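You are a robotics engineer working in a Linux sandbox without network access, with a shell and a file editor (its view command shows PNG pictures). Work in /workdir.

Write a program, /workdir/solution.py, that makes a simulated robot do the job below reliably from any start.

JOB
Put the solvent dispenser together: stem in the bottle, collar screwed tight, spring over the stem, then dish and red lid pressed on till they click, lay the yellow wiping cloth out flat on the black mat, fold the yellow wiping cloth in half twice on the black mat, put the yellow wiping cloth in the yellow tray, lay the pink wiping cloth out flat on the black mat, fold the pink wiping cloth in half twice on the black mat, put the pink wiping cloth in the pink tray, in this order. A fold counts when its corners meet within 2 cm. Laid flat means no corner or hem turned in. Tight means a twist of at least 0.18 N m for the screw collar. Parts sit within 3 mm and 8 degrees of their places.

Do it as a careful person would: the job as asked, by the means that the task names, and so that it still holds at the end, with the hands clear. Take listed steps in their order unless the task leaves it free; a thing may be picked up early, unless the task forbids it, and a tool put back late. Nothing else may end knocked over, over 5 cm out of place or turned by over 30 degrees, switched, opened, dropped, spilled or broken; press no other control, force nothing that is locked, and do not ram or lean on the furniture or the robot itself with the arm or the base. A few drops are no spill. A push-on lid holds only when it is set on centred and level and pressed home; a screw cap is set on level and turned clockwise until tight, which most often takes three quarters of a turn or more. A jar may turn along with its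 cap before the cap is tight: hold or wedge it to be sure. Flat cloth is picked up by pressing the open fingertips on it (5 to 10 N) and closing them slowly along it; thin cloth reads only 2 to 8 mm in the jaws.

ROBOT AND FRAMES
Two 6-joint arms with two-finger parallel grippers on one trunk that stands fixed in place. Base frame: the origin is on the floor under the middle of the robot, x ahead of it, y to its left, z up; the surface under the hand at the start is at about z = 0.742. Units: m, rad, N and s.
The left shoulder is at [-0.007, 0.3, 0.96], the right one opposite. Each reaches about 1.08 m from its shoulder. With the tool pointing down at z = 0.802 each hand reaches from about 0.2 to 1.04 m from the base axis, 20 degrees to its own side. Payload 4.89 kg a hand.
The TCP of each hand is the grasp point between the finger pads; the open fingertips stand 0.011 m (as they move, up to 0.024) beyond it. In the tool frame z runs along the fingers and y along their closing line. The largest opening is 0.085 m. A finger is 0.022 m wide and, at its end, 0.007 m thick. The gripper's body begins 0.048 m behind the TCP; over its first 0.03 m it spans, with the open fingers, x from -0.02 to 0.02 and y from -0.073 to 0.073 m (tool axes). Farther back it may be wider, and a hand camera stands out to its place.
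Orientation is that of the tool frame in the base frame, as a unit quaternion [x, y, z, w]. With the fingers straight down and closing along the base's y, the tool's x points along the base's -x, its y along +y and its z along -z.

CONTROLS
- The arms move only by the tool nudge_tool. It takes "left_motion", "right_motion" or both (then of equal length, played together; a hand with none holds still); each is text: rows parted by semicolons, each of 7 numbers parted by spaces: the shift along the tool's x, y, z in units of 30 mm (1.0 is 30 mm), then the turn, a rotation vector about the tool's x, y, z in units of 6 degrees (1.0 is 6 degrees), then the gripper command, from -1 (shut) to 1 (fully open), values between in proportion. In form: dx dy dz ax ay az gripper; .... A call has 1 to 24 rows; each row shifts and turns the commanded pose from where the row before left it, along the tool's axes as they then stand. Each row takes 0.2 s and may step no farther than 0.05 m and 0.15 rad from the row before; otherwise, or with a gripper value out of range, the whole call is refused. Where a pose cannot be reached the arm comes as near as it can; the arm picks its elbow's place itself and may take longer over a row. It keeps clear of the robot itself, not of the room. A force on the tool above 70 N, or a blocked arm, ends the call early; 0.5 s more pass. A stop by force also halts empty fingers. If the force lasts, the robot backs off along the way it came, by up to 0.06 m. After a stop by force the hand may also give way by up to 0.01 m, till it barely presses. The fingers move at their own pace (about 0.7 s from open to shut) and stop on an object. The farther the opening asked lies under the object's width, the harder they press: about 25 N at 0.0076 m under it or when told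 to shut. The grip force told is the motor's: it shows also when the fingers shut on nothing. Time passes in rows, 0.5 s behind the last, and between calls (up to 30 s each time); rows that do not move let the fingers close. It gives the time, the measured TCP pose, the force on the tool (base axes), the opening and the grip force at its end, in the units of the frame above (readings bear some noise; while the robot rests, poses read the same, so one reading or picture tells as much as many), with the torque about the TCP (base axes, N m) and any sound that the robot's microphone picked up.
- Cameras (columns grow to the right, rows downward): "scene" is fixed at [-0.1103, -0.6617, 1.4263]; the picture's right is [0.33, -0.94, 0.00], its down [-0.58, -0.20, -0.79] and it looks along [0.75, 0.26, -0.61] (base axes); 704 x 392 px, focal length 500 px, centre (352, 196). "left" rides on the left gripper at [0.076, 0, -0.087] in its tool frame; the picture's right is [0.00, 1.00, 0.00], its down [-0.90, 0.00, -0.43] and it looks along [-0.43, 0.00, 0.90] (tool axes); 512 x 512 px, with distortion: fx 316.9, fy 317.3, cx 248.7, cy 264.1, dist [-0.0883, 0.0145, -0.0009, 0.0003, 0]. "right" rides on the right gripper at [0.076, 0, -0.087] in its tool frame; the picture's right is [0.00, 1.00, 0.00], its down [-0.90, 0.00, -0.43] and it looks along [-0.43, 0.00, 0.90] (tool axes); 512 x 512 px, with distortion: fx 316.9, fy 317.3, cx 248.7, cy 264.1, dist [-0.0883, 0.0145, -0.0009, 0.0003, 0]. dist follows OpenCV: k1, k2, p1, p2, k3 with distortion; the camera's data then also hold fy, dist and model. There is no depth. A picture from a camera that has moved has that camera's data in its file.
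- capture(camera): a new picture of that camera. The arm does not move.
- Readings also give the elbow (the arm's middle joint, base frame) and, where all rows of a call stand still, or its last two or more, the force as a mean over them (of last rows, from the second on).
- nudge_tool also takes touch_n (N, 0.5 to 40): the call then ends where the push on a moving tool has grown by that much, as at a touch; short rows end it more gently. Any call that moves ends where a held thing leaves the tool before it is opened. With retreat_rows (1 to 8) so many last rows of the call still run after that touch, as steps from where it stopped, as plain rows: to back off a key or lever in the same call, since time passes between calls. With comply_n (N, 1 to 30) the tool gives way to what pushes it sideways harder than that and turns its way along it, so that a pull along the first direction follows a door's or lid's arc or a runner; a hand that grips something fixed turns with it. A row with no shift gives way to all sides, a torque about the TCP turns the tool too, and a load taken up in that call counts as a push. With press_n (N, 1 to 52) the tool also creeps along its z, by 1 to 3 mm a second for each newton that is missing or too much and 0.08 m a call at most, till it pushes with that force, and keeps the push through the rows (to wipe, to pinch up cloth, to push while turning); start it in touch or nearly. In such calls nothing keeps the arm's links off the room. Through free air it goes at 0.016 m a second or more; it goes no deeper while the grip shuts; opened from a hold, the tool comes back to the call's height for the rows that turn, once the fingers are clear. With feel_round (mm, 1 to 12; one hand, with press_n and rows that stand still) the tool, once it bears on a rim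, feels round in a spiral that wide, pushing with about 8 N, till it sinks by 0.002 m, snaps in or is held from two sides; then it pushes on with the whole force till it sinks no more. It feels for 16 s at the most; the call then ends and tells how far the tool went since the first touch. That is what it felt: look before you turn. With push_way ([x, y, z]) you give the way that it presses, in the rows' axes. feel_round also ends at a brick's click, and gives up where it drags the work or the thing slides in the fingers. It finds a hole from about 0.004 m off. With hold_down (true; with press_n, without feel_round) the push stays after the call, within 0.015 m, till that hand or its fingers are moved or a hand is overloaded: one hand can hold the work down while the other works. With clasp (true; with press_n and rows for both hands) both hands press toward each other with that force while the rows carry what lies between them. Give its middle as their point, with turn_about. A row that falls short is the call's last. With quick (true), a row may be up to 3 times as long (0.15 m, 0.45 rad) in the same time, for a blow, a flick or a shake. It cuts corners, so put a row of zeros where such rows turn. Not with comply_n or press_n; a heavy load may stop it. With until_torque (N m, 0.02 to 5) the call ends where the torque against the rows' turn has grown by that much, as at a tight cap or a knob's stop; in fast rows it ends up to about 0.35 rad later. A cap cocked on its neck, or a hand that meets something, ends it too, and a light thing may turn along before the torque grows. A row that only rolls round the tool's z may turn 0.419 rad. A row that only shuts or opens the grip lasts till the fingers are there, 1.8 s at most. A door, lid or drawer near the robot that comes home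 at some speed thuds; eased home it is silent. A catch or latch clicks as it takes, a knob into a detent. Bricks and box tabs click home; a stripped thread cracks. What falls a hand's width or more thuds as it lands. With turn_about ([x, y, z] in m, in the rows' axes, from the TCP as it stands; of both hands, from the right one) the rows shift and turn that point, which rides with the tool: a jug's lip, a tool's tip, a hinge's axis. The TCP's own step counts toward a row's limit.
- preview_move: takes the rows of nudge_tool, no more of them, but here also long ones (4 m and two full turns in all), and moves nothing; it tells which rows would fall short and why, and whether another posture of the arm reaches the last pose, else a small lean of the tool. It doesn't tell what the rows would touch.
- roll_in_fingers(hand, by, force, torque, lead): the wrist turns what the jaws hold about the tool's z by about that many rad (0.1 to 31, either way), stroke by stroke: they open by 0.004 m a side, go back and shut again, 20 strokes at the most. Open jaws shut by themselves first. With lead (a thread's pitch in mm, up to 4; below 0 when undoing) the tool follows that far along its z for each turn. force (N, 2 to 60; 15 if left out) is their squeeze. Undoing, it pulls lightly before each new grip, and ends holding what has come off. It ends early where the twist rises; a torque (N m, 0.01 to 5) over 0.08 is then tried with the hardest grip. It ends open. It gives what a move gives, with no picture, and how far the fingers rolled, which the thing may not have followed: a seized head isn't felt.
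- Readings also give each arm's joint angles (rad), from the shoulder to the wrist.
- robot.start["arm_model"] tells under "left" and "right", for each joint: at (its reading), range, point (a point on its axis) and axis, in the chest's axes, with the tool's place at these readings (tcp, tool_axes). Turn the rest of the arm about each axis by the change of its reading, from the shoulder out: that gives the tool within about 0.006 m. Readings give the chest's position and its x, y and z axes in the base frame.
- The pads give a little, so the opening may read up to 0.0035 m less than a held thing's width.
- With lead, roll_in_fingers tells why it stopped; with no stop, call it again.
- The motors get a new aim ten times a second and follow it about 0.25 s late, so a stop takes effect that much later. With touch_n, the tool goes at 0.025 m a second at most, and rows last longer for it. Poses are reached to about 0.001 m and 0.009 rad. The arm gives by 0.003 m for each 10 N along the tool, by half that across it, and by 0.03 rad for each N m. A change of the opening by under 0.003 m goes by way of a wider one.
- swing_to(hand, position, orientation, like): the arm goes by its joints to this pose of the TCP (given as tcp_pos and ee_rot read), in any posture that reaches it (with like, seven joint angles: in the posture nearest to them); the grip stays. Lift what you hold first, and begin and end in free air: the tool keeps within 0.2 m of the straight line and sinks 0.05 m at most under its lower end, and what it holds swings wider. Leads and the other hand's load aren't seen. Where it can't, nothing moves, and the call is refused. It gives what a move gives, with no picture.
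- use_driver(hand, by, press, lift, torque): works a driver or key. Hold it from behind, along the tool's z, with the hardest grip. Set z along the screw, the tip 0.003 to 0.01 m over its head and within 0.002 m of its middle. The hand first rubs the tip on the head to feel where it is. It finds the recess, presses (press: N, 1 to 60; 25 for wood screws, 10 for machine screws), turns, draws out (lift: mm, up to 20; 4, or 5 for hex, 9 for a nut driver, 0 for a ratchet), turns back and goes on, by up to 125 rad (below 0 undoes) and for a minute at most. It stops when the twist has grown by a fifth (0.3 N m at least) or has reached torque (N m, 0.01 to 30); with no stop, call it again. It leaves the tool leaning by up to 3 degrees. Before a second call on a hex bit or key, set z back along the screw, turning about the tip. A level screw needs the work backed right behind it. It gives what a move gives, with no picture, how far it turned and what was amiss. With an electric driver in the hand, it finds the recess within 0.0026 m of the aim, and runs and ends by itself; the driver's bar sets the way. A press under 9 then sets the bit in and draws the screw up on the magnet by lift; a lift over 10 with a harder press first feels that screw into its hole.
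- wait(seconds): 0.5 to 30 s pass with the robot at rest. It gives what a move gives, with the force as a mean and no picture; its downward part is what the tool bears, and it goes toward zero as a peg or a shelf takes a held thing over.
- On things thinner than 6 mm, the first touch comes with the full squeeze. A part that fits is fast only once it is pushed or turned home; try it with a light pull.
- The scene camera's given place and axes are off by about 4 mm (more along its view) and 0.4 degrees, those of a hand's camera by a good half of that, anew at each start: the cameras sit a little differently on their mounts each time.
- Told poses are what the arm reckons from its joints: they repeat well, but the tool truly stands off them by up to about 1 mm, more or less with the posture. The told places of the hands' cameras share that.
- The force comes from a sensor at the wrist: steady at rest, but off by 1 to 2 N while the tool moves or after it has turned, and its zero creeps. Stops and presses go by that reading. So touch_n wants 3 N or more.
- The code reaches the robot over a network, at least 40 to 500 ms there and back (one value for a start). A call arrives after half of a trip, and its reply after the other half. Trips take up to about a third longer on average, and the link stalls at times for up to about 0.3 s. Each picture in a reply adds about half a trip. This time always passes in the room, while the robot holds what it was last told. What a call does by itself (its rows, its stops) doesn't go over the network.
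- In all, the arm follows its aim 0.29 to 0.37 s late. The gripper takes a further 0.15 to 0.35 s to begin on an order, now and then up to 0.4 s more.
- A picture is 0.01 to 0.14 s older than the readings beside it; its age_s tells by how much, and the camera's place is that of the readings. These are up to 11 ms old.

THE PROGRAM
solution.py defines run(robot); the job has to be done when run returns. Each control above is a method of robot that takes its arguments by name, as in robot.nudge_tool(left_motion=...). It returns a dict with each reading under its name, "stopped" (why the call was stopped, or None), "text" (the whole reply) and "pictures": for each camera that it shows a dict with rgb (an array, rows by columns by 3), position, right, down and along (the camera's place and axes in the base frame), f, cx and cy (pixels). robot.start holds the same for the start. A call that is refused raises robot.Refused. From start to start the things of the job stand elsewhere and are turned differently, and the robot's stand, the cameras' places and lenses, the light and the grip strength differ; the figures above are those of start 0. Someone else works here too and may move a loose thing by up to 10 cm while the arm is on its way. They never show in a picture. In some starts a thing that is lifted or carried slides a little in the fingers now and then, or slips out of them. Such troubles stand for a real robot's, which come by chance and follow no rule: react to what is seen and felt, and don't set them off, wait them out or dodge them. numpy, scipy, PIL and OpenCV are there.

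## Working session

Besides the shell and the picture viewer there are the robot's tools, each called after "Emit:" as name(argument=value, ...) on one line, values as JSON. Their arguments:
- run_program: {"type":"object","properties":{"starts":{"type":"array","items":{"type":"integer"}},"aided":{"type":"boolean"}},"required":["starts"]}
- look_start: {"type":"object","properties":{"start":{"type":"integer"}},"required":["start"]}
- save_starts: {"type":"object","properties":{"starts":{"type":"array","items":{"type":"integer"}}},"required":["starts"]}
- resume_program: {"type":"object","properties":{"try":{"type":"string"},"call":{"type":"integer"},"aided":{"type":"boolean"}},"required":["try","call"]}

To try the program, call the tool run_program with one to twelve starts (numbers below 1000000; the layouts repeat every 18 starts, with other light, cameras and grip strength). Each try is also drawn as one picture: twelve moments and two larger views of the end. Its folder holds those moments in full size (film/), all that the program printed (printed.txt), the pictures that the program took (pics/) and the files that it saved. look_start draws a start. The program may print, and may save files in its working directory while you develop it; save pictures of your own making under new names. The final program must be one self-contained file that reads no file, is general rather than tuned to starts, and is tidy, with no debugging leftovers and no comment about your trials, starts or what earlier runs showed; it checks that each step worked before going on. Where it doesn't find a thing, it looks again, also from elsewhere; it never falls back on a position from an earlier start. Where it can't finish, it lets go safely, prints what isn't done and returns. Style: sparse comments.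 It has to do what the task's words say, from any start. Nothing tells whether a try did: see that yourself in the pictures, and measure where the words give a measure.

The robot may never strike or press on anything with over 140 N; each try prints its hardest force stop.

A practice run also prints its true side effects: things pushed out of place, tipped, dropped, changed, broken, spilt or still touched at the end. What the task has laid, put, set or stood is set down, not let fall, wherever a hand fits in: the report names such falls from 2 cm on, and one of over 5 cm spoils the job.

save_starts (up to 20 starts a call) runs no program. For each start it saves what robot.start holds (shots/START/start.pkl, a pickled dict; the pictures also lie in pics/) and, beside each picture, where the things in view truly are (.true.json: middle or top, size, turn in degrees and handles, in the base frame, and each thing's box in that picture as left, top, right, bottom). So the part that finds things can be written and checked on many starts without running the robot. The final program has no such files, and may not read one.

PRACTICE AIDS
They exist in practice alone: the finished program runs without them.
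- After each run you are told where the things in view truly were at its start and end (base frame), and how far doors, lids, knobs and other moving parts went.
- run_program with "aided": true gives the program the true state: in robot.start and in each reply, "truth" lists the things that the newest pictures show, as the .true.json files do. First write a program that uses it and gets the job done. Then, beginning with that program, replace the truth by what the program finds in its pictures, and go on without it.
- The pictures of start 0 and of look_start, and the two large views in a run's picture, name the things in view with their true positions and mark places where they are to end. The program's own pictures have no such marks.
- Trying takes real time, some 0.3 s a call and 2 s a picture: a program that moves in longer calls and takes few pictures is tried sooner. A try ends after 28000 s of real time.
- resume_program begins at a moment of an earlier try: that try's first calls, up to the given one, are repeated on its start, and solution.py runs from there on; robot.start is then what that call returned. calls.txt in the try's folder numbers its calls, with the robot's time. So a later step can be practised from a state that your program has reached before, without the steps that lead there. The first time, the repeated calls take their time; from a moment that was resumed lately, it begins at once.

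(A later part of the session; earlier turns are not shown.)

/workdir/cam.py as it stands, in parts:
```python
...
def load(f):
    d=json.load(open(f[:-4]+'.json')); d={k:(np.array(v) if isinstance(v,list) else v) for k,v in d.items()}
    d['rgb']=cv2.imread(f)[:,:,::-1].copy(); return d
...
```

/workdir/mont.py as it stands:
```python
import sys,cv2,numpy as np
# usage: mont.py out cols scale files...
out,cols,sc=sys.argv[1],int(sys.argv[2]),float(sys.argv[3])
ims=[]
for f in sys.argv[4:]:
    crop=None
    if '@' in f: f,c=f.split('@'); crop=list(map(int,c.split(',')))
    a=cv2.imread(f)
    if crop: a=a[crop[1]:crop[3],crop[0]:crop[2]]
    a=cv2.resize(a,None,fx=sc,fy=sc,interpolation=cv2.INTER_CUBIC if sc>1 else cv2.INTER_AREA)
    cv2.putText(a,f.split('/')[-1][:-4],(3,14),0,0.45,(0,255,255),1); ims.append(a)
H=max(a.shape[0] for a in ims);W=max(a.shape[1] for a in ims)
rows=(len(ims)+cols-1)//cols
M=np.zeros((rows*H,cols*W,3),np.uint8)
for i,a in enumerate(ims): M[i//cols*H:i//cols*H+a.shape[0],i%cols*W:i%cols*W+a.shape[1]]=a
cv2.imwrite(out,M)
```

View /workdir/tmp/a.png

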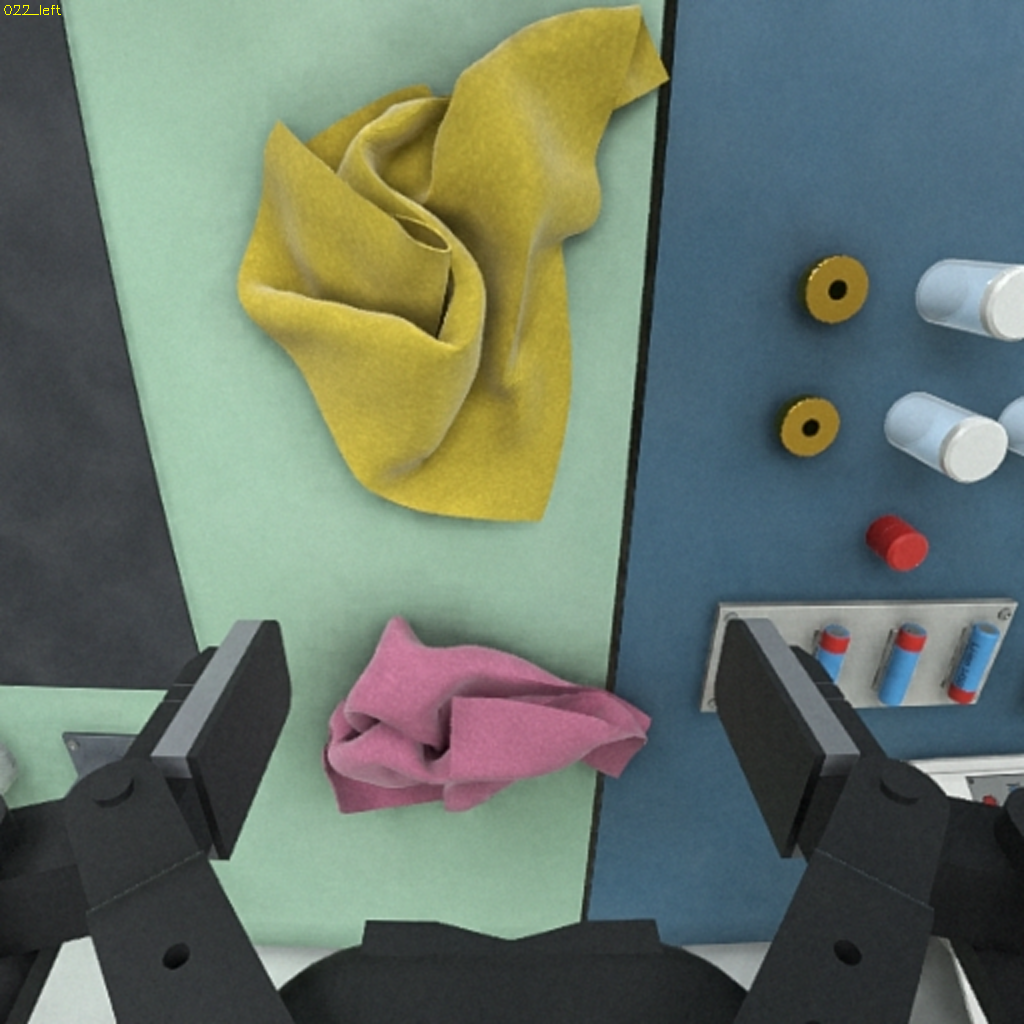

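```bash
mkdir -p /workdir/src; cd /workdir; cat > src/base.py <<'E'
import math

import cv2
import numpy as np
from scipy import ndimage
from scipy.optimize import least_squares
from scipy.spatial.transform import Rotation

TABLE_Z = 0.740
MAT_Z = 0.742
UP = np.array([0.0, 0.0, 1.0])
GAP_MAX = 0.085
HANDS = ("left", "right")


class Trouble(Exception):
    """A step did not work."""


def vec(*v):
    return np.array(v, float)


def unit(v):
    v = np.asarray(v, float)
    return v / (np.linalg.norm(v) + 1e-12)


def norm(v):
    return float(np.linalg.norm(v))


def at(p, z):
    return vec(p[0], p[1], z)


def heading(a):
    return vec(math.cos(a), math.sin(a), 0.0)


def bearing(v):
    return math.atan2(v[1], v[0])


def wrap(a):
    return (a + math.pi) % (2 * math.pi) - math.pi


def turn(rv):
    return Rotation.from_rotvec(rv).as_matrix()


def rotvec(R):
    return Rotation.from_matrix(R).as_rotvec()


def down(yaw=0.0, pitch=0.0, roll=0.0):
    """Tool orientation: fingers down, the camera looking along yaw; pitch lifts the fingers that way."""
    return turn(UP * yaw) @ turn(vec(0, -pitch, 0)) @ turn(vec(roll, 0, 0)) @ np.diag([-1.0, 1.0, -1.0])


def lean(R, toward, angle):
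    """R, tipped so that the fingers point by angle toward a level direction."""
    return turn(np.cross(-UP, unit(at(toward, 0))) * angle) @ R


class Kinematics:
    """Forward and inverse kinematics of one arm."""

    def __init__(self, model, chest):
        keep = [i for i, a in enumerate(model["axis"]) if norm(a) > 0.5]
        self.keep = keep
        self.home = np.array(model["at"])[keep]
        self.range = np.array(model["range"])[keep]
        self.point = np.array(model["point"])[keep] + chest
        self.axis = np.array([unit(model["axis"][i]) for i in keep])
        self.tcp = np.array(model["tcp"]) + chest
        self.tool = Rotation.from_matrix(np.array(model["tool_axes"]).T).as_matrix()

    def forward(self, q):
        R, t = np.eye(3), np.zeros(3)
        points, axes = [], []
        for p, a, d in zip(self.point, self.axis, q - self.home):
            points.append(R @ p + t)
            axes.append(R @ a)
            J = cv2.Rodrigues(a * d)[0]
            t = t + R @ (p - J @ p)
            R = R @ J
        return R @ self.tcp + t, R @ self.tool, np.array(points), np.array(axes)

    def inverse(self, p, R, q):
        """The joint angles for a pose, followed from q; None if they are out of reach or range."""
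        q = np.array(q, float)
        for _ in range(60):
            pc, Rc, points, axes = self.forward(q)
            e = np.r_[p - pc, 0.3 * cv2.Rodrigues(R @ Rc.T)[0].ravel()]
            if norm(e) < 3e-4:
                inside = (q > self.range[:, 0] + 0.04) & (q < self.range[:, 1] - 0.04)
                return q if inside.all() else None
            J = np.vstack([np.cross(axes, pc - points).T, 0.3 * axes.T])
            dq = np.linalg.solve(J.T @ J + 1e-4 * np.eye(6), J.T @ e)
            q += dq * min(1.0, 0.35 / np.abs(dq).max())
            q[2] = max(q[2], 0.02)
        return None


class View:
    """One picture with its camera."""

    def __init__(self, data):
        self.rgb = np.ascontiguousarray(data["rgb"])
        self.K = np.array([[data["f"], 0, data["cx"]], [0, data.get("fy", data["f"]), data["cy"]], [0, 0, 1.0]])
        self.dist = np.array(data.get("dist", np.zeros(5)), float)
        self.pos = np.array(data["position"], float)
        self.R = Rotation.from_matrix(np.array([data["right"], data["down"], data["along"]]).T).as_matrix()

    def project(self, P):
        P = np.asarray(P, float)
        c = (P - self.pos) @ self.R
        z = np.maximum(c[..., 2], 1e-3)
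        x, y = np.clip(c[..., 0] / z, -2, 2), np.clip(c[..., 1] / z, -2, 2)
        k1, k2, p1, p2, k3 = self.dist
        r2 = x * x + y * y
        s = 1 + r2 * (k1 + r2 * (k2 + r2 * k3))
        u = x * s + 2 * p1 * x * y + p2 * (r2 + 2 * x * x)
        v = y * s + p1 * (r2 + 2 * y * y) + 2 * p2 * x * y
        return np.stack([self.K[0, 0] * u + self.K[0, 2], self.K[1, 1] * v + self.K[1, 2]], -1)

    def rays(self, uv):
        uv = np.asarray(uv, float)
        n = cv2.undistortPointsIter(uv.reshape(-1, 1, 2), self.K, self.dist, None, None, (3, 15, 1e-8)).reshape(-1, 2)
        return (np.c_[n, np.ones(len(n))] @ self.R.T).reshape(uv.shape[:-1] + (3,))

    def on_level(self, uv, z):
        r = self.rays(uv)
        return self.pos + r * ((z - self.pos[2]) / np.minimum(r[..., 2:], -1e-6))

    def sample(self, image, P, how=cv2.INTER_LINEAR):
        uv = self.project(P).astype(np.float32)
        return cv2.remap(image, uv[..., 0], uv[..., 1], how)
E
cat > src/rig.py <<'E'


class Rig:
    """Moves the arms along paths given in the base frame and takes the pictures."""

    def __init__(self, robot):
        self.robot = robot
        self.now = robot.start
        chest = np.array(robot.start["chest position"])
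        self.kin = {h: Kinematics(robot.start["arm_model"][h], chest) for h in HANDS}
        self.opening = {h: self.gap(h) for h in HANDS}

    def pose(self, hand):
        return np.array(self.now[hand + "_tcp_pos"]), Rotation.from_quat(self.now[hand + "_ee_rot"]).as_matrix()

    def gap(self, hand):
        return self.now[hand + "_finger_gap"]

    def force(self, hand):
        return np.array(self.now[hand + "_ft_force"])

    def joints(self, hand):
        return np.array(self.now[hand + "_joint angles"])[self.kin[hand].keep]

    def call(self, name, **args):
        self.now = getattr(self.robot, name)(**args)
        return self.now

    def look(self, camera):
        return View(self.robot.capture(camera=camera)["pictures"][camera])

    def rows(self, hand, poses):
        p, R = self.pose(hand)
        out = []
        for p1, R1, opening in poses:
            grip = np.clip(2 * opening / GAP_MAX - 1, -1, 1)
            row = np.r_[R.T @ (p1 - p) / 0.03, rotvec(R.T @ R1) / math.radians(6), grip]
            out.append(" ".join("%.4f" % v for v in row))
            p, R = p1, R1
        return out

    def play(self, paths, step=0.045, swing=0.14, **options):
        """paths: for each hand, equally many waypoints (position, orientation[, opening]), played together."""
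        poses = {h: [] for h in paths}
        last = {h: self.pose(h) for h in paths}
        for marks in zip(*paths.values()):
            count = 1
            for h, m in zip(paths, marks):
                p, R = last[h]
                count = max(count, math.ceil(norm(m[0] - p) / step), math.ceil(norm(rotvec(R.T @ m[1])) / swing))
            for h, m in zip(paths, marks):
                p, R = last[h]
                rv = rotvec(R.T @ m[1])
                if len(m) > 2:
                    self.opening[h] = m[2]
                for t in np.arange(1, count + 1) / count:
                    poses[h].append((p + t * (m[0] - p), R @ turn(t * rv), self.opening[h]))
                last[h] = m[:2]
        total = len(next(iter(poses.values())))
        size = math.ceil(total / math.ceil(total / 24))
        rows = {h: self.rows(h, poses[h]) for h in paths}
        for i in range(0, total, size):
            self.call("nudge_tool", **{h + "_motion": ";".join(rows[h][i:i + size]) for h in paths}, **options)
            if self.now["stopped"]:
                break
        return self.now["stopped"]

    def move(self, hand, *marks, **options):
        return self.play({hand: marks}, **options)

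    def grip(self, hand, opening):
        self.opening[hand] = opening
        row = "0 0 0 0 0 0 %.4f" % np.clip(2 * opening / GAP_MAX - 1, -1, 1)
        self.call("nudge_tool", **{hand + "_motion": row})
        return self.gap(hand)
E
cat > src/dbg.py <<'E'


def show(rig, tag="", hand="right"):
    n = rig.now
    print(tag, "t", n["time_s"], "p", n[hand + "_tcp_pos"], "F", n[hand + "_ft_force"], "T", n[hand + "_torque"], "gap", n[hand + "_finger_gap"],
          "gf", n[hand + "_grip_force"], "stop", n["stopped"], {k: v for k, v in n.items() if not k.startswith(("left_", "right_", "chest", "right joints", "left joints")) and k not in ("stopped", "text", "time_s", "pictures", "truth", "arm_model")})


def truth(reply, name):
    for t in reply.get("truth", []):
        if t["name"] == name:
            return t
E
cat > build.sh <<'E'
#!/bin/bash
# usage: build.sh part1 part2 ...   (concatenates src/*.py into solution.py)
cd /workdir; : > solution.py; for p in "$@"; do cat src/$p.py >> solution.py; done; python3 -m py_compile solution.py && wc -l solution.py
E
chmod +x build.sh
cat > src/x1.py <<'E'


def run(robot):
    g = Rig(robot)
    g.move("left", (vec(0.45, 0.25, 1.1), down()))
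    g.move("right", (vec(0.6, -0.4, 0.95), down()))
    p0, R0 = g.pose("right"); print(p0)
    for i in range(8):
        s = 1 if i % 2 == 0 else -1
        g.call("nudge_tool", right_motion="%f 0 0 0 0 0 1" % s); show(g)
    for o in (0.06, 0.04, 0.02, 0.01, 0.0):
        g.grip("right", o); show(g, o)
    for o in (0.0, 0.02, 0.04, 0.085):
        g.grip("right", o)
        g.move("right", (vec(0.6, -0.4, 0.775), down()))
        g.move("right", (vec(0.6, -0.4, 0.74), down()), touch_n=4, step=0.003); show(g, "touch %s" % o)
        g.move("right", (vec(0.6, -0.4, 0.8), down()))
        g.look("right")
    c = vec(0.645, -0.072, 0)
    R = down(0.7)
    g.grip("right", 0.04)
    g.move("right", (vec(0.6, -0.4, 0.9), down()), (at(c, 0.9), R), (at(c, 0.775), R))
    g.move("right", (at(c, 0.74), R), touch_n=5, step=0.003); show(g, "touch")
    g.look("right")
    p, R = g.pose("right")
    g.move("right", *[(p, R, o) for o in np.linspace(0.035, 0, 8)], (p, R, 0), (p, R, 0), press_n=7); show(g, "pinch")
    print(g.now["text"])
    g.look("right")
    g.move("right", (at(c, 0.9), R)); show(g); g.look("right"); g.look("scene")
    g.move("right", (vec(0.6, -0.2, 1.2), down(0))); show(g); g.look("right")
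    r = robot.capture(camera="scene"); print(truth(r, "yellow wiping cloth"))
    g.move("left", (vec(0.6, 0.1, 1.05), down(-1.57, 1.0))); show(g, "", "left")
    r = robot.capture(camera="left"); print(truth(r, "yellow wiping cloth"))
    for a in (-1.0, -2.0):
        g.move("right", (vec(0.6, -0.2, 1.2), down(a)))
        r = robot.capture(camera="left"); print(truth(r, "yellow wiping cloth"))
E
./build.sh base rig dbg x1
```

```text
263 solution.py
```

Emit:
run_program(starts=[0], aided=true)

```text
start 0: the program ran to its end; ended at 66 s after 53 calls; force stops 0; side effects: none; picture: runs/003_start0/film.png
truly, at the start (base frame, m): pump stem middle [0.967, -0.609, 0.751], turned 172.0 degrees; bronze spring middle [0.89, -0.495, 0.748], turned 4.0 degrees; screw collar middle [0.825, -0.502, 0.749], turned 12.0 degrees; steel dish middle [0.868, -0.578, 0.749], turned 90.0 degrees; red dust lid middle [0.947, -0.46, 0.748], turned 152.0 degrees; yellow wiping cloth middle [0.534, -0.106, 0.755], its own corners [[0.466, -0.011, 0.74], [0.477, -0.12, 0.741], [0.483, -0.166, 0.755], [0.662, -0.058, 0.741]], 33% lying open; black mat top [0.6, -0.435, 0.742], turned -90.0 degrees; yellow tray top [0.517, -0.729, 0.744], turned -86.0 degrees; pink wiping cloth middle [0.79, -0.099, 0.758], its own corners [[0.779, -0.095, 0.741], [0.834, -0.173, 0.779], [0.75, -0.104, 0.774], [0.823, -0.014, 0.741]], 25% lying open; pink tray top [0.766, -0.727, 0.744], turned -90.0 degrees; brass thumb nut middle [0.545, 0.067, 0.748], turned -90.0 degrees; mist hood middle [0.545, 0.128, 0.765], turned -90.0 degrees; brass thumb nut middle [0.607, 0.067, 0.748], turned -90.0 degrees; mist hood middle [0.607, 0.128, 0.765], turned -90.0 degrees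; mist hood middle [0.545, 0.19, 0.765], turned -90.0 degrees; red link plug middle [0.67, 0.13, 0.752], turned -90.0 degrees
truly, at the end (base frame, m): pump stem middle [0.967, -0.609, 0.751], turned 172.0 degrees; bronze spring middle [0.89, -0.495, 0.748], turned 4.0 degrees; screw collar middle [0.825, -0.502, 0.749], turned 12.0 degrees; steel dish middle [0.868, -0.578, 0.749], turned 90.0 degrees; red dust lid middle [0.947, -0.46, 0.748], turned 152.0 degrees; yellow wiping cloth middle [0.535, -0.105, 0.754], its own corners [[0.461, -0.011, 0.74], [0.477, -0.12, 0.741], [0.484, -0.169, 0.755], [0.672, -0.054, 0.741]], 34% lying open; black mat top [0.6, -0.435, 0.742], turned -90.0 degrees; yellow tray top [0.517, -0.729, 0.744], turned -86.0 degrees; pink wiping cloth middle [0.79, -0.099, 0.758], its own corners [[0.779, -0.095, 0.741], [0.834, -0.173, 0.779], [0.75, -0.104, 0.774], [0.823, -0.014, 0.741]], 25% lying open; pink tray top [0.766, -0.727, 0.744], turned -90.0 degrees; mist hood middle [0.607, 0.128, 0.765], turned -90.0 degrees; mist hood middle [0.545, 0.128, 0.765], turned -90.0 degrees; mist hood middle [0.607, 0.19, 0.765], turned -90.0 degrees; mist hood middle [0.545, 0.19, 0.765], turned -90.0 degrees; brass thumb nut middle [0.607, 0.067, 0.748], turned -90.0 degrees; red link plug middle [0.67, 0.13, 0.752], turned -90.0 degrees
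T [0.03, -0.01, 0.02] gap 0.0 gf 19.5 stop None {}
time_s: 52.4
left_tcp_pos: [0.4502, 0.25, 1.1002]
left_ee_rot: [0.0, 1.0, 0.0, 0.0]
left_ft_force: [0.2, -0.4, -0.3]
left_mean force: [0.26, 0.08, 0.01]
left_torque: [0.05, 0.04, -0.03]
left_finger_gap: 0.0851
left_grip_force: 0.1
left_joint angles: [0.091, -0.206, 0.0, 1.862, 1.658, 1.571, 0.091]
left_elbow: [-0.0271, 0.421, 1.3761]
right_tcp_pos: [0.6467, -0.0718, 0.7651]
right_ee_rot: [-0.34, 0.94, -0.001, 0.002]
right_ft_force: [0.4, -0.1, 6.2]
right_mean force: [-0.66, 0.21, 7.09]
right_torque: [0.03, -0.01, 0.02]
right_finger_gap: 0.0
right_grip_force: 19.5
right_joint angles: [0.339, 0.731, 0.0, 1.599, 2.334, 1.573, -0.356]
right_elbow: [0.325, -0.319, 1.2761]
right joints allow a turn about the tool's z of: [3.316, -2.618]
chest position: [-0.0001, 0.0002, 0.9604]
chest axes: [[1.0, 0.0, 0.0001], [0.0, 1.0, 0.0], [-0.0001, 0.0, 1.0]]
 t 54.0 p [0.6451, -0.0718, 0.8965] F [0.0, -0.1, -0.1] T [0.0, 0.0, -0.01] gap 0.0 gf 19.3 stop None {}
 t 56.8 p [0.6009, -0.2001, 1.2003] F [0.3, 0.2, -1.5] T [-0.05, 0.1, 0.03] gap 0.0 gf 19.0 stop None {}
{'name': 'yellow wiping cloth', 'centre': [0.535, -0.105, 0.754], 'corners': [[0.484, -0.169, 0.755], [0.558, -0.189, 0.749], [0.672, -0.054, 0.741], [0.461, -0.011, 0.74]], 'top_z': 0.787, 'own_corners': [[0.461, -0.011, 0.74], [0.477, -0.12, 0.741], [0.484, -0.169, 0.755], [0.672, -0.054, 0.741]], 'lies_open': 0.34}
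 t 60.5 p [0.5996, 0.1, 1.0498] F [-1.5, -1.9, 5.9] T [0.79, -0.23, 0.15] gap 0.0851 gf 0.0 stop None {}
{'name': 'yellow wiping cloth', 'centre': [0.535, -0.105, 0.754], 'corners': [[0.484, -0.169, 0.755], [0.558, -0.189, 0.749], [0.672, -0.054, 0.741], [0.461, -0.011, 0.74]], 'top_z': 0.787, 'own_corners': [[0.461, -0.011, 0.74], [0.477, -0.12, 0.741], [0.484, -0.169, 0.755], [0.672, -0.054, 0.741]], 'lies_open': 0.34}
{'name': 'yellow wiping cloth', 'centre': [0.535, -0.105, 0.754], 'corners': [[0.484, -0.169, 0.755], [0.558, -0.189, 0.749], [0.672, -0.054, 0.741], [0.461, -0.011, 0.74]], 'top_z': 0.787, 'own_corners': [[0.461, -0.011, 0.74], [0.477, -0.12, 0.741], [0.484, -0.169, 0.755], [0.672, -0.054, 0.741]], 'lies_open': 0.34}
{'name': 'yellow wiping cloth', 'centre': [0.535, -0.105, 0.754], 'corners': [[0.484, -0.169, 0.755], [0.558, -0.189, 0.749], [0.672, -0.054, 0.741], [0.461, -0.011, 0.74]], 'top_z': 0.787, 'own_corners': [[0.461, -0.011, 0.74], [0.477, -0.12, 0.741], [0.484, -0.169, 0.755], [0.672, -0.054, 0.741]], 'lies_open': 0.34}
```

```bash
cd /workdir; R=runs/003_start0; head -21 $R/printed.txt | cut -c1-200; ls $R/pics/*.png; python3 mont.py tmp/a.png 3 0.8 $(ls $R/pics/*right.png | tail -7 | head -6)
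```

```text
[ 0.6001 -0.3998  0.95  ]
 t 5.0 p [0.5702, -0.4, 0.95] F [-0.4, 0.4, 0.0] T [-0.04, -0.06, 0.0] gap 0.0851 gf 0.1 stop None {}
 t 6.0 p [0.6001, -0.3996, 0.9503] F [-0.8, 0.5, 0.1] T [-0.06, -0.13, -0.02] gap 0.0851 gf 0.0 stop None {}
 t 7.1 p [0.5698, -0.3993, 0.9503] F [-0.4, -0.6, -0.2] T [0.1, -0.06, -0.01] gap 0.0851 gf 0.2 stop None {}
 t 8.0 p [0.5998, -0.3996, 0.9496] F [-1.2, 0.1, 0.0] T [-0.02, -0.18, -0.01] gap 0.0851 gf 0.0 stop None {}
 t 9.0 p [0.5702, -0.4003, 0.9503] F [-0.9, 0.4, -0.5] T [-0.05, -0.13, -0.02] gap 0.0851 gf 0.0 stop None {}
 t 9.9 p [0.6004, -0.3998, 0.9493] F [-0.2, -0.7, 0.1] T [0.11, -0.03, 0.0] gap 0.0851 gf 0.1 stop None {}
 t 10.9 p [0.5705, -0.4002, 0.9501] F [-0.2, 0.1, -0.1] T [0.0, -0.02, 0.0] gap 0.0851 gf 0.2 stop None {}
 t 11.8 p [0.6, -0.3992, 0.95] F [-1.2, 0.4, 0.0] T [-0.06, -0.17, -0.01] gap 0.0851 gf 0.1 stop None {}
0.06 t 13.4 p [0.5999, -0.3994, 0.9499] F [-1.3, 0.2, 0.0] T [-0.03, -0.19, -0.01] gap 0.06 gf 0.0 stop None {}
0.04 t 14.7 p [0.5999, -0.3994, 0.9499] F [-1.1, 0.4, -0.1] T [-0.05, -0.16, -0.02] gap 0.0401 gf 0.1 stop None {}
0.02 t 16.1 p [0.5999, -0.3994, 0.9499] F [-1.0, 0.5, -0.1] T [-0.05, -0.14, -0.01] gap 0.0199 gf 0.1 stop None {}
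0.01 t 17.4 p [0.5999, -0.3994, 0.9499] F [-1.1, 0.4, 0.0] T [-0.05, -0.17, -0.01] gap 0.0101 gf 0.0 stop None {}
0.0 t 18.8 p [0.5999, -0.3994, 0.9499] F [-1.4, 0.4, 0.0] T [-0.05, -0.2, -0.02] gap 0.0 gf 19.3 stop None {}
touch 0.0 t 23.0 p [0.5996, -0.4001, 0.7656] F [-0.8, 0.5, 1.9] T [-0.03, -0.1, 0.02] gap 0.0 gf 19.4 stop stopped in row 6 (right hand): the force on the tool changed by as much as was asked; the com
touch 0.02 t 28.4 p [0.6003, -0.4003, 0.7657] F [0.6, 0.2, 0.2] T [-0.03, 0.07, -0.01] gap 0.0199 gf 0.0 stop stopped in row 5 (right hand): the force on the tool changed by as much as was asked; the 
touch 0.04 t 33.9 p [0.5998, -0.3997, 0.7642] F [0.0, 0.4, 1.4] T [-0.05, 0.03, 0.01] gap 0.0401 gf 0.1 stop stopped in row 6 (right hand): the force on the tool changed by as much as was asked; the c
touch 0.085 t 40.6 p [0.6001, -0.4002, 0.7525] F [0.2, 1.4, 0.8] T [-0.2, -0.02, 0.01] gap 0.0851 gf 0.1 stop stopped in row 10 (right hand): the force on the tool changed by as much as was asked; the
touch t 48.8 p [0.6463, -0.0721, 0.7638] F [-0.3, 0.7, 1.3] T [-0.11, 0.0, 0.03] gap 0.0401 gf 0.4 stop stopped in row 6 (right hand): the force on the tool changed by as much as was asked; the comman
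pinch t 52.4 p [0.6467, -0.0718, 0.7651] F [0.4, -0.1, 6.2] T [0.03, -0.01, 0.02] gap 0.0 gf 19.5 stop None {}
time_s: 52.4
runs/003_start0/pics/000_left.png
runs/003_start0/pics/000_right.png
runs/003_start0/pics/000_scene.png
runs/003_start0/pics/024_right.png
runs/003_start0/pics/030_right.png
runs/003_start0/pics/036_right.png
runs/003_start0/pics/042_right.png
runs/003_start0/pics/048_right.png
runs/003_start0/pics/050_right.png
runs/003_start0/pics/053_right.png
runs/003_start0/pics/054_scene.png
runs/003_start0/pics/056_right.png
runs/003_start0/pics/057_scene.png
runs/003_start0/pics/059_left.png
runs/003_start0/pics/062_left.png
runs/003_start0/pics/064_left.png
```

View /workdir/tmp/a.png

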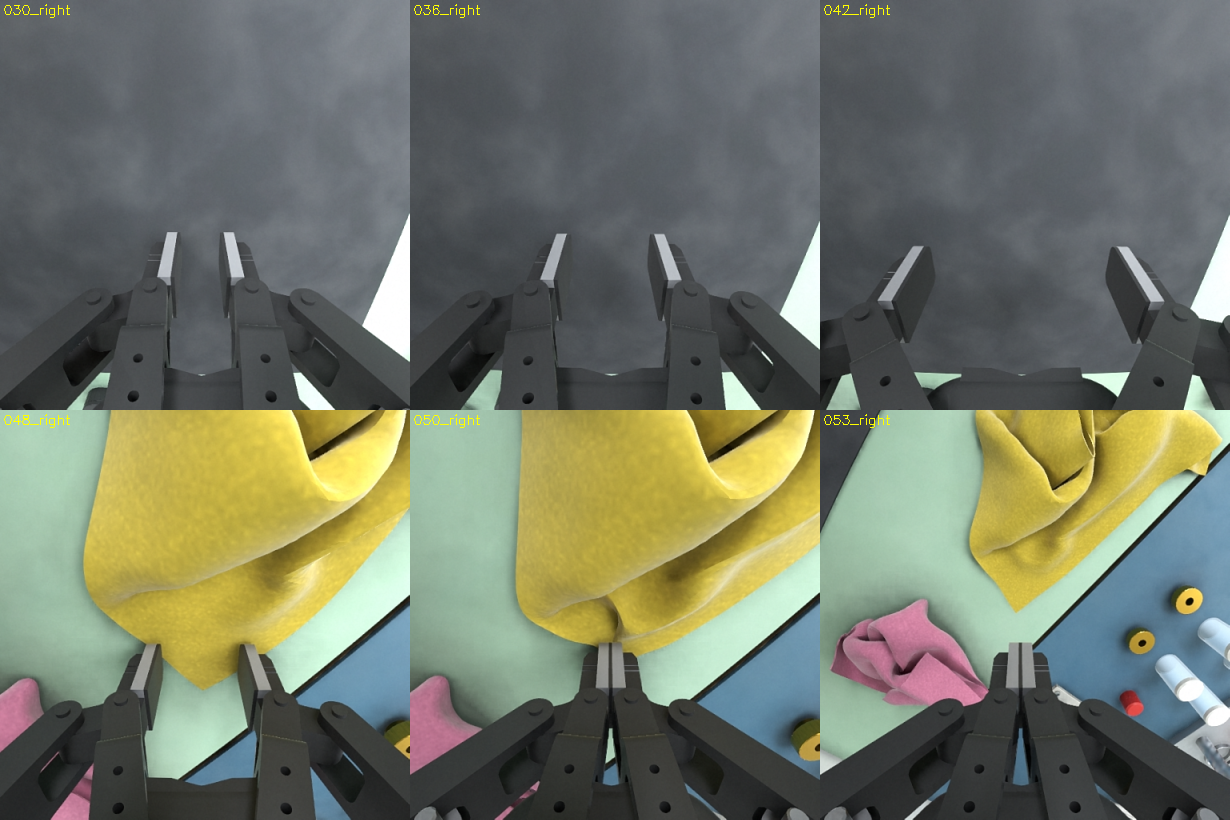

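```bash
cd /workdir
cat > src/x1.py <<'E'


def pinch(g, hand, c, R, o=0.05, n=10, f=7):
    g.move(hand, (at(c, 0.85), R, o), (at(c, 0.775), R))
    g.move(hand, (at(c, 0.74), R), touch_n=5, step=0.005); show(g, "touch", hand)
    p, R = g.pose(hand)
    g.move(hand, (p, R), *[(p, R, o) for o in np.linspace(o, 0, n)], (p, R, 0), (p, R, 0), press_n=f); show(g, "pinch", hand)

def tr(g, cam, name="yellow wiping cloth"):
    r = g.robot.capture(camera=cam); t = truth(r, name)
    print(t and (t["own_corners"], t["lies_open"], t["top_z"]))

def run(robot):
    g = Rig(robot)
    g.play({"left": [(vec(0.45, 0.25, 1.1), down())], "right": [(vec(0.55, -0.3, 0.9), down())]})
    c = vec(0.625, -0.085, 0)
    R = down(0.5)
    pinch(g, "right", c, R, 0.06)
    g.look("right")
    g.move("right", (at(c, 0.9), R)); show(g); g.look("right")
    g.move("right", (vec(0.6, -0.2, 1.15), down(0))); show(g); tr(g, "scene")
    g.move("left", (vec(0.6, 0.05, 1.0), down(-1.57, 1.0))); show(g, "", "left")
    tr(g, "left")
    for a in (-1.0, -2.0):
        g.move("right", (vec(0.6, -0.2, 1.15), down(a)))
        tr(g, "left")
    g.move("left", (vec(0.45, 0.25, 1.1), down()))
    g.move("right", (vec(0.6, -0.25, 1.1), down(-1.57)), (vec(0.6, -0.25, 1.02), down(-1.57)), (vec(0.6, -0.4, 0.85), down(-1.57)), (vec(0.6, -0.55, 0.775), down(-1.57)), step=0.025)
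    g.grip("right", 0.04)
    g.move("right", (vec(0.6, -0.55, 0.9), down(-1.57)), (vec(0.66, -0.435, 0.98), down(0), 0.085))
    tr(g, "right")
E
./build.sh base rig dbg x1
```

```text
258 solution.py
```

Emit:
run_program(starts=[0], aided=true)

```text
start 0: the program ran to its end; ended at 44 s after 21 calls; force stops 0; side effects: none; picture: runs/004_start0/film.png
truly, at the start (base frame, m): pump stem middle [0.967, -0.609, 0.751], turned 172.0 degrees; bronze spring middle [0.89, -0.495, 0.748], turned 4.0 degrees; screw collar middle [0.825, -0.502, 0.749], turned 12.0 degrees; steel dish middle [0.868, -0.578, 0.749], turned 90.0 degrees; red dust lid middle [0.947, -0.46, 0.748], turned 152.0 degrees; yellow wiping cloth middle [0.534, -0.106, 0.755], its own corners [[0.466, -0.011, 0.74], [0.477, -0.12, 0.741], [0.483, -0.166, 0.755], [0.662, -0.058, 0.741]], 33% lying open; black mat top [0.6, -0.435, 0.742], turned -90.0 degrees; yellow tray top [0.517, -0.729, 0.744], turned -86.0 degrees; pink wiping cloth middle [0.79, -0.099, 0.758], its own corners [[0.779, -0.095, 0.741], [0.834, -0.173, 0.779], [0.75, -0.104, 0.774], [0.823, -0.014, 0.741]], 25% lying open; pink tray top [0.766, -0.727, 0.744], turned -90.0 degrees; brass thumb nut middle [0.545, 0.067, 0.748], turned -90.0 degrees; mist hood middle [0.545, 0.128, 0.765], turned -90.0 degrees; brass thumb nut middle [0.607, 0.067, 0.748], turned -90.0 degrees; mist hood middle [0.607, 0.128, 0.765], turned -90.0 degrees; mist hood middle [0.545, 0.19, 0.765], turned -90.0 degrees; red link plug middle [0.67, 0.13, 0.752], turned -90.0 degrees
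truly, at the end (base frame, m): pump stem middle [0.967, -0.609, 0.751], turned 172.0 degrees; bronze spring middle [0.89, -0.495, 0.748], turned 4.0 degrees; screw collar middle [0.825, -0.502, 0.749], turned 12.0 degrees; steel dish middle [0.868, -0.578, 0.749], turned 90.0 degrees; red dust lid middle [0.947, -0.46, 0.748], turned 152.0 degrees; yellow wiping cloth middle [0.608, -0.412, 0.751], its own corners [[0.61, -0.37, 0.762], [0.655, -0.24, 0.741], [0.572, -0.411, 0.743], [0.623, -0.595, 0.752]], 56% lying open; black mat top [0.6, -0.435, 0.742], turned -90.0 degrees; yellow tray top [0.517, -0.729, 0.744], turned -86.0 degrees; pink wiping cloth middle [0.79, -0.099, 0.758], its own corners [[0.779, -0.095, 0.741], [0.834, -0.173, 0.779], [0.75, -0.104, 0.774], [0.823, -0.014, 0.741]], 25% lying open; pink tray top [0.766, -0.727, 0.744], turned -90.0 degrees; dispenser bottle middle [0.84, -0.435, 0.786], turned -90.0 degrees; mist hood middle [0.607, 0.128, 0.765], turned -90.0 degrees; pink tray middle [0.766, -0.727, 0.755], turned -90.0 degrees; yellow tray middle [0.517, -0.729, 0.755], turned -86.0 degrees; brass thumb nut middle [0.545, 0.067, 0.748], turned -90.0 degrees; brass thumb nut middle [0.607, 0.067, 0.748], turned -90.0 degrees
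touch t 6.2 p [0.6252, -0.0854, 0.7602] F [-1.6, -0.5, 1.8] T [0.08, -0.09, -0.02] gap 0.0604 gf 0.1 stop stopped in row 6 (right hand): the force on the tool changed by as much as was asked; the commanded pose now lies on the row's line, as far along as the tool got {'stopped in row 6 (right hand)': "the force on the tool changed by as much as was asked; the commanded pose now lies on the row's line, as far along as the tool got"}
pinch t 15.0 p [0.6267, -0.0849, 0.7655] F [-1.0, -0.4, 7.0] T [0.06, -0.14, -0.03] gap 0.0065 gf 4.3 stop None {}
 t 17.2 p [0.6243, -0.0855, 0.8951] F [-0.1, -0.9, -1.1] T [0.13, -0.01, -0.01] gap 0.0025 gf 24.6 stop None {}
 t 19.5 p [0.6006, -0.2003, 1.1509] F [-0.7, -1.1, -2.5] T [0.16, -0.07, 0.03] gap 0.0025 gf 25.0 stop None {}
([[0.578, -0.205, 0.912], [0.557, -0.166, 0.821], [0.593, -0.208, 0.904], [0.63, -0.202, 1.155]], 0.15, 1.155)
 t 23.1 p [0.6004, 0.05, 1.0] F [-1.4, -2.1, 6.0] T [0.83, -0.21, 0.16] gap 0.0851 gf 0.0 stop None {}
([[0.589, -0.21, 0.912], [0.569, -0.156, 0.822], [0.611, -0.209, 0.905], [0.63, -0.201, 1.155]], 0.16, 1.155)
([[0.589, -0.196, 0.91], [0.608, -0.138, 0.821], [0.608, -0.209, 0.904], [0.613, -0.225, 1.154]], 0.16, 1.154)
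([[0.598, -0.193, 0.91], [0.652, -0.167, 0.82], [0.601, -0.217, 0.906], [0.586, -0.224, 1.155]], 0.16, 1.155)
([[0.61, -0.37, 0.762], [0.655, -0.24, 0.741], [0.572, -0.411, 0.743], [0.623, -0.595, 0.752]], 0.56, 0.776)
```

```bash
cd /workdir; R=$(ls -d runs/* | tail -1); cut -c1-200 $R/printed.txt;  python3 mont.py tmp/a.png 3 0.8 $(ls $R/pics/*.png | tail -n +4 | grep -v scene)
```

```text
touch t 6.2 p [0.6252, -0.0854, 0.7602] F [-1.6, -0.5, 1.8] T [0.08, -0.09, -0.02] gap 0.0604 gf 0.1 stop stopped in row 6 (right hand): the force on the tool changed by as much as was asked; the comm
pinch t 15.0 p [0.6267, -0.0849, 0.7655] F [-1.0, -0.4, 7.0] T [0.06, -0.14, -0.03] gap 0.0065 gf 4.3 stop None {}
 t 17.2 p [0.6243, -0.0855, 0.8951] F [-0.1, -0.9, -1.1] T [0.13, -0.01, -0.01] gap 0.0025 gf 24.6 stop None {}
 t 19.5 p [0.6006, -0.2003, 1.1509] F [-0.7, -1.1, -2.5] T [0.16, -0.07, 0.03] gap 0.0025 gf 25.0 stop None {}
([[0.578, -0.205, 0.912], [0.557, -0.166, 0.821], [0.593, -0.208, 0.904], [0.63, -0.202, 1.155]], 0.15, 1.155)
 t 23.1 p [0.6004, 0.05, 1.0] F [-1.4, -2.1, 6.0] T [0.83, -0.21, 0.16] gap 0.0851 gf 0.0 stop None {}
([[0.589, -0.21, 0.912], [0.569, -0.156, 0.822], [0.611, -0.209, 0.905], [0.63, -0.201, 1.155]], 0.16, 1.155)
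([[0.589, -0.196, 0.91], [0.608, -0.138, 0.821], [0.608, -0.209, 0.904], [0.613, -0.225, 1.154]], 0.16, 1.154)
([[0.598, -0.193, 0.91], [0.652, -0.167, 0.82], [0.601, -0.217, 0.906], [0.586, -0.224, 1.155]], 0.16, 1.155)
([[0.61, -0.37, 0.762], [0.655, -0.24, 0.741], [0.572, -0.411, 0.743], [0.623, -0.595, 0.752]], 0.56, 0.776)
```

View /workdir/tmp/a.png

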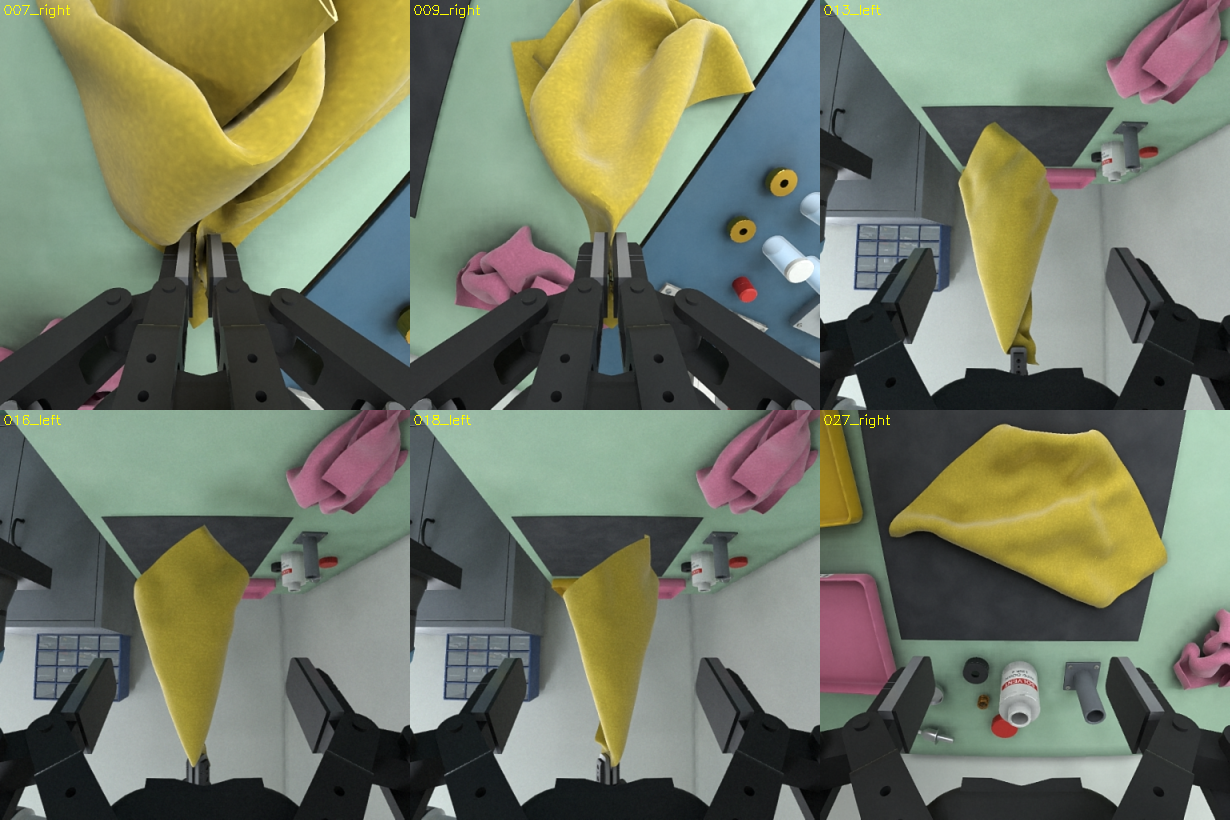

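```bash
cd /workdir; which gcc g++ cc clang tcc
python3 - <<'E'
import pickle,numpy as np,cv2
exec(open('/workdir/src/base.py').read())
s=pickle.load(open('/workdir/shots/0/start.pkl','rb'))
K={h:Kinematics(s['arm_model'][h],np.array(s['chest position'])) for h in HANDS}
k=K['left']
for tip in [(0.42,-0.355,.742),(0.52,-0.305,.742),(0.62,-0.345,.742),(0.72,-0.295,.742),(0.68,-0.355,.742),(0.78,-0.305,.742),(0.68,-0.355,1.0),(0.78,-0.305,1.0),(0.55,-0.485,.742),(0.65,-0.435,.742)]:
    tip=np.array(tip); out=[]
    for name,d in (('rad',tip-k.point[0]),('x',vec(1,0,0)),('-y',vec(0,-1,0))):
        for a in range(0,80,3):
            R=lean(down(0),d,np.radians(a)); q=k.inverse(tip-R[:,2]*0.024,R,k.home)
            if q is not None and q[2]>0.25: out.append((name,a)); break
    print(tip,round(norm((tip-k.point[0])[:2]),3),out)
E
python3 -c "
import pickle,cv2,numpy as np
ims=[]
for i in range(18):
    s=pickle.load(open(f'shots/{i}/start.pkl','rb'))
    ims.append(s['pictures']['left']['rgb'][:400,:300,::-1])
cv2.imwrite('tmp/a.png',cv2.resize(np.vstack([np.hstack(ims[j*6:j*6+6]) for j in range(3)]),None,fx=.85,fy=.85,interpolation=cv2.INTER_AREA))
"
```

```text
[ 0.42  -0.355  0.742] 0.855 [('rad', 0), ('x', 0), ('-y', 0)]
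[ 0.52  -0.305  0.742] 0.859 [('rad', 0), ('x', 0), ('-y', 0)]
[ 0.62  -0.345  0.742] 0.948 [('rad', 9), ('x', 12), ('-y', 9)]
[ 0.72  -0.295  0.742] 0.973 [('rad', 12), ('x', 21), ('-y', 18)]
[ 0.68  -0.355  0.742] 0.993 [('rad', 18), ('x', 33), ('-y', 24)]
[ 0.78  -0.305  0.742] 1.022 [('rad', 27), ('x', 51), ('-y', 39)]
[ 0.68  -0.355  1.   ] 0.993 [('rad', 27), ('x', 48), ('-y', 36)]
[ 0.78  -0.305  1.   ] 1.022 [('rad', 33), ('x', 57), ('-y', 51)]
[ 0.55  -0.485  0.742] 1.029 [('rad', 27), ('-y', 33)]
[ 0.65  -0.435  0.742] 1.039 [('rad', 30), ('-y', 39)]which: no gcc in (/usr/local/sbin:/usr/local/bin:/usr/sbin:/usr/bin:/sbin:/bin)
which: no g++ in (/usr/local/sbin:/usr/local/bin:/usr/sbin:/usr/bin:/sbin:/bin)
which: no cc in (/usr/local/sbin:/usr/local/bin:/usr/sbin:/usr/bin:/sbin:/bin)
which: no clang in (/usr/local/sbin:/usr/local/bin:/usr/sbin:/usr/bin:/sbin:/bin)
which: no tcc in (/usr/local/sbin:/usr/local/bin:/usr/sbin:/usr/bin:/sbin:/bin)
```

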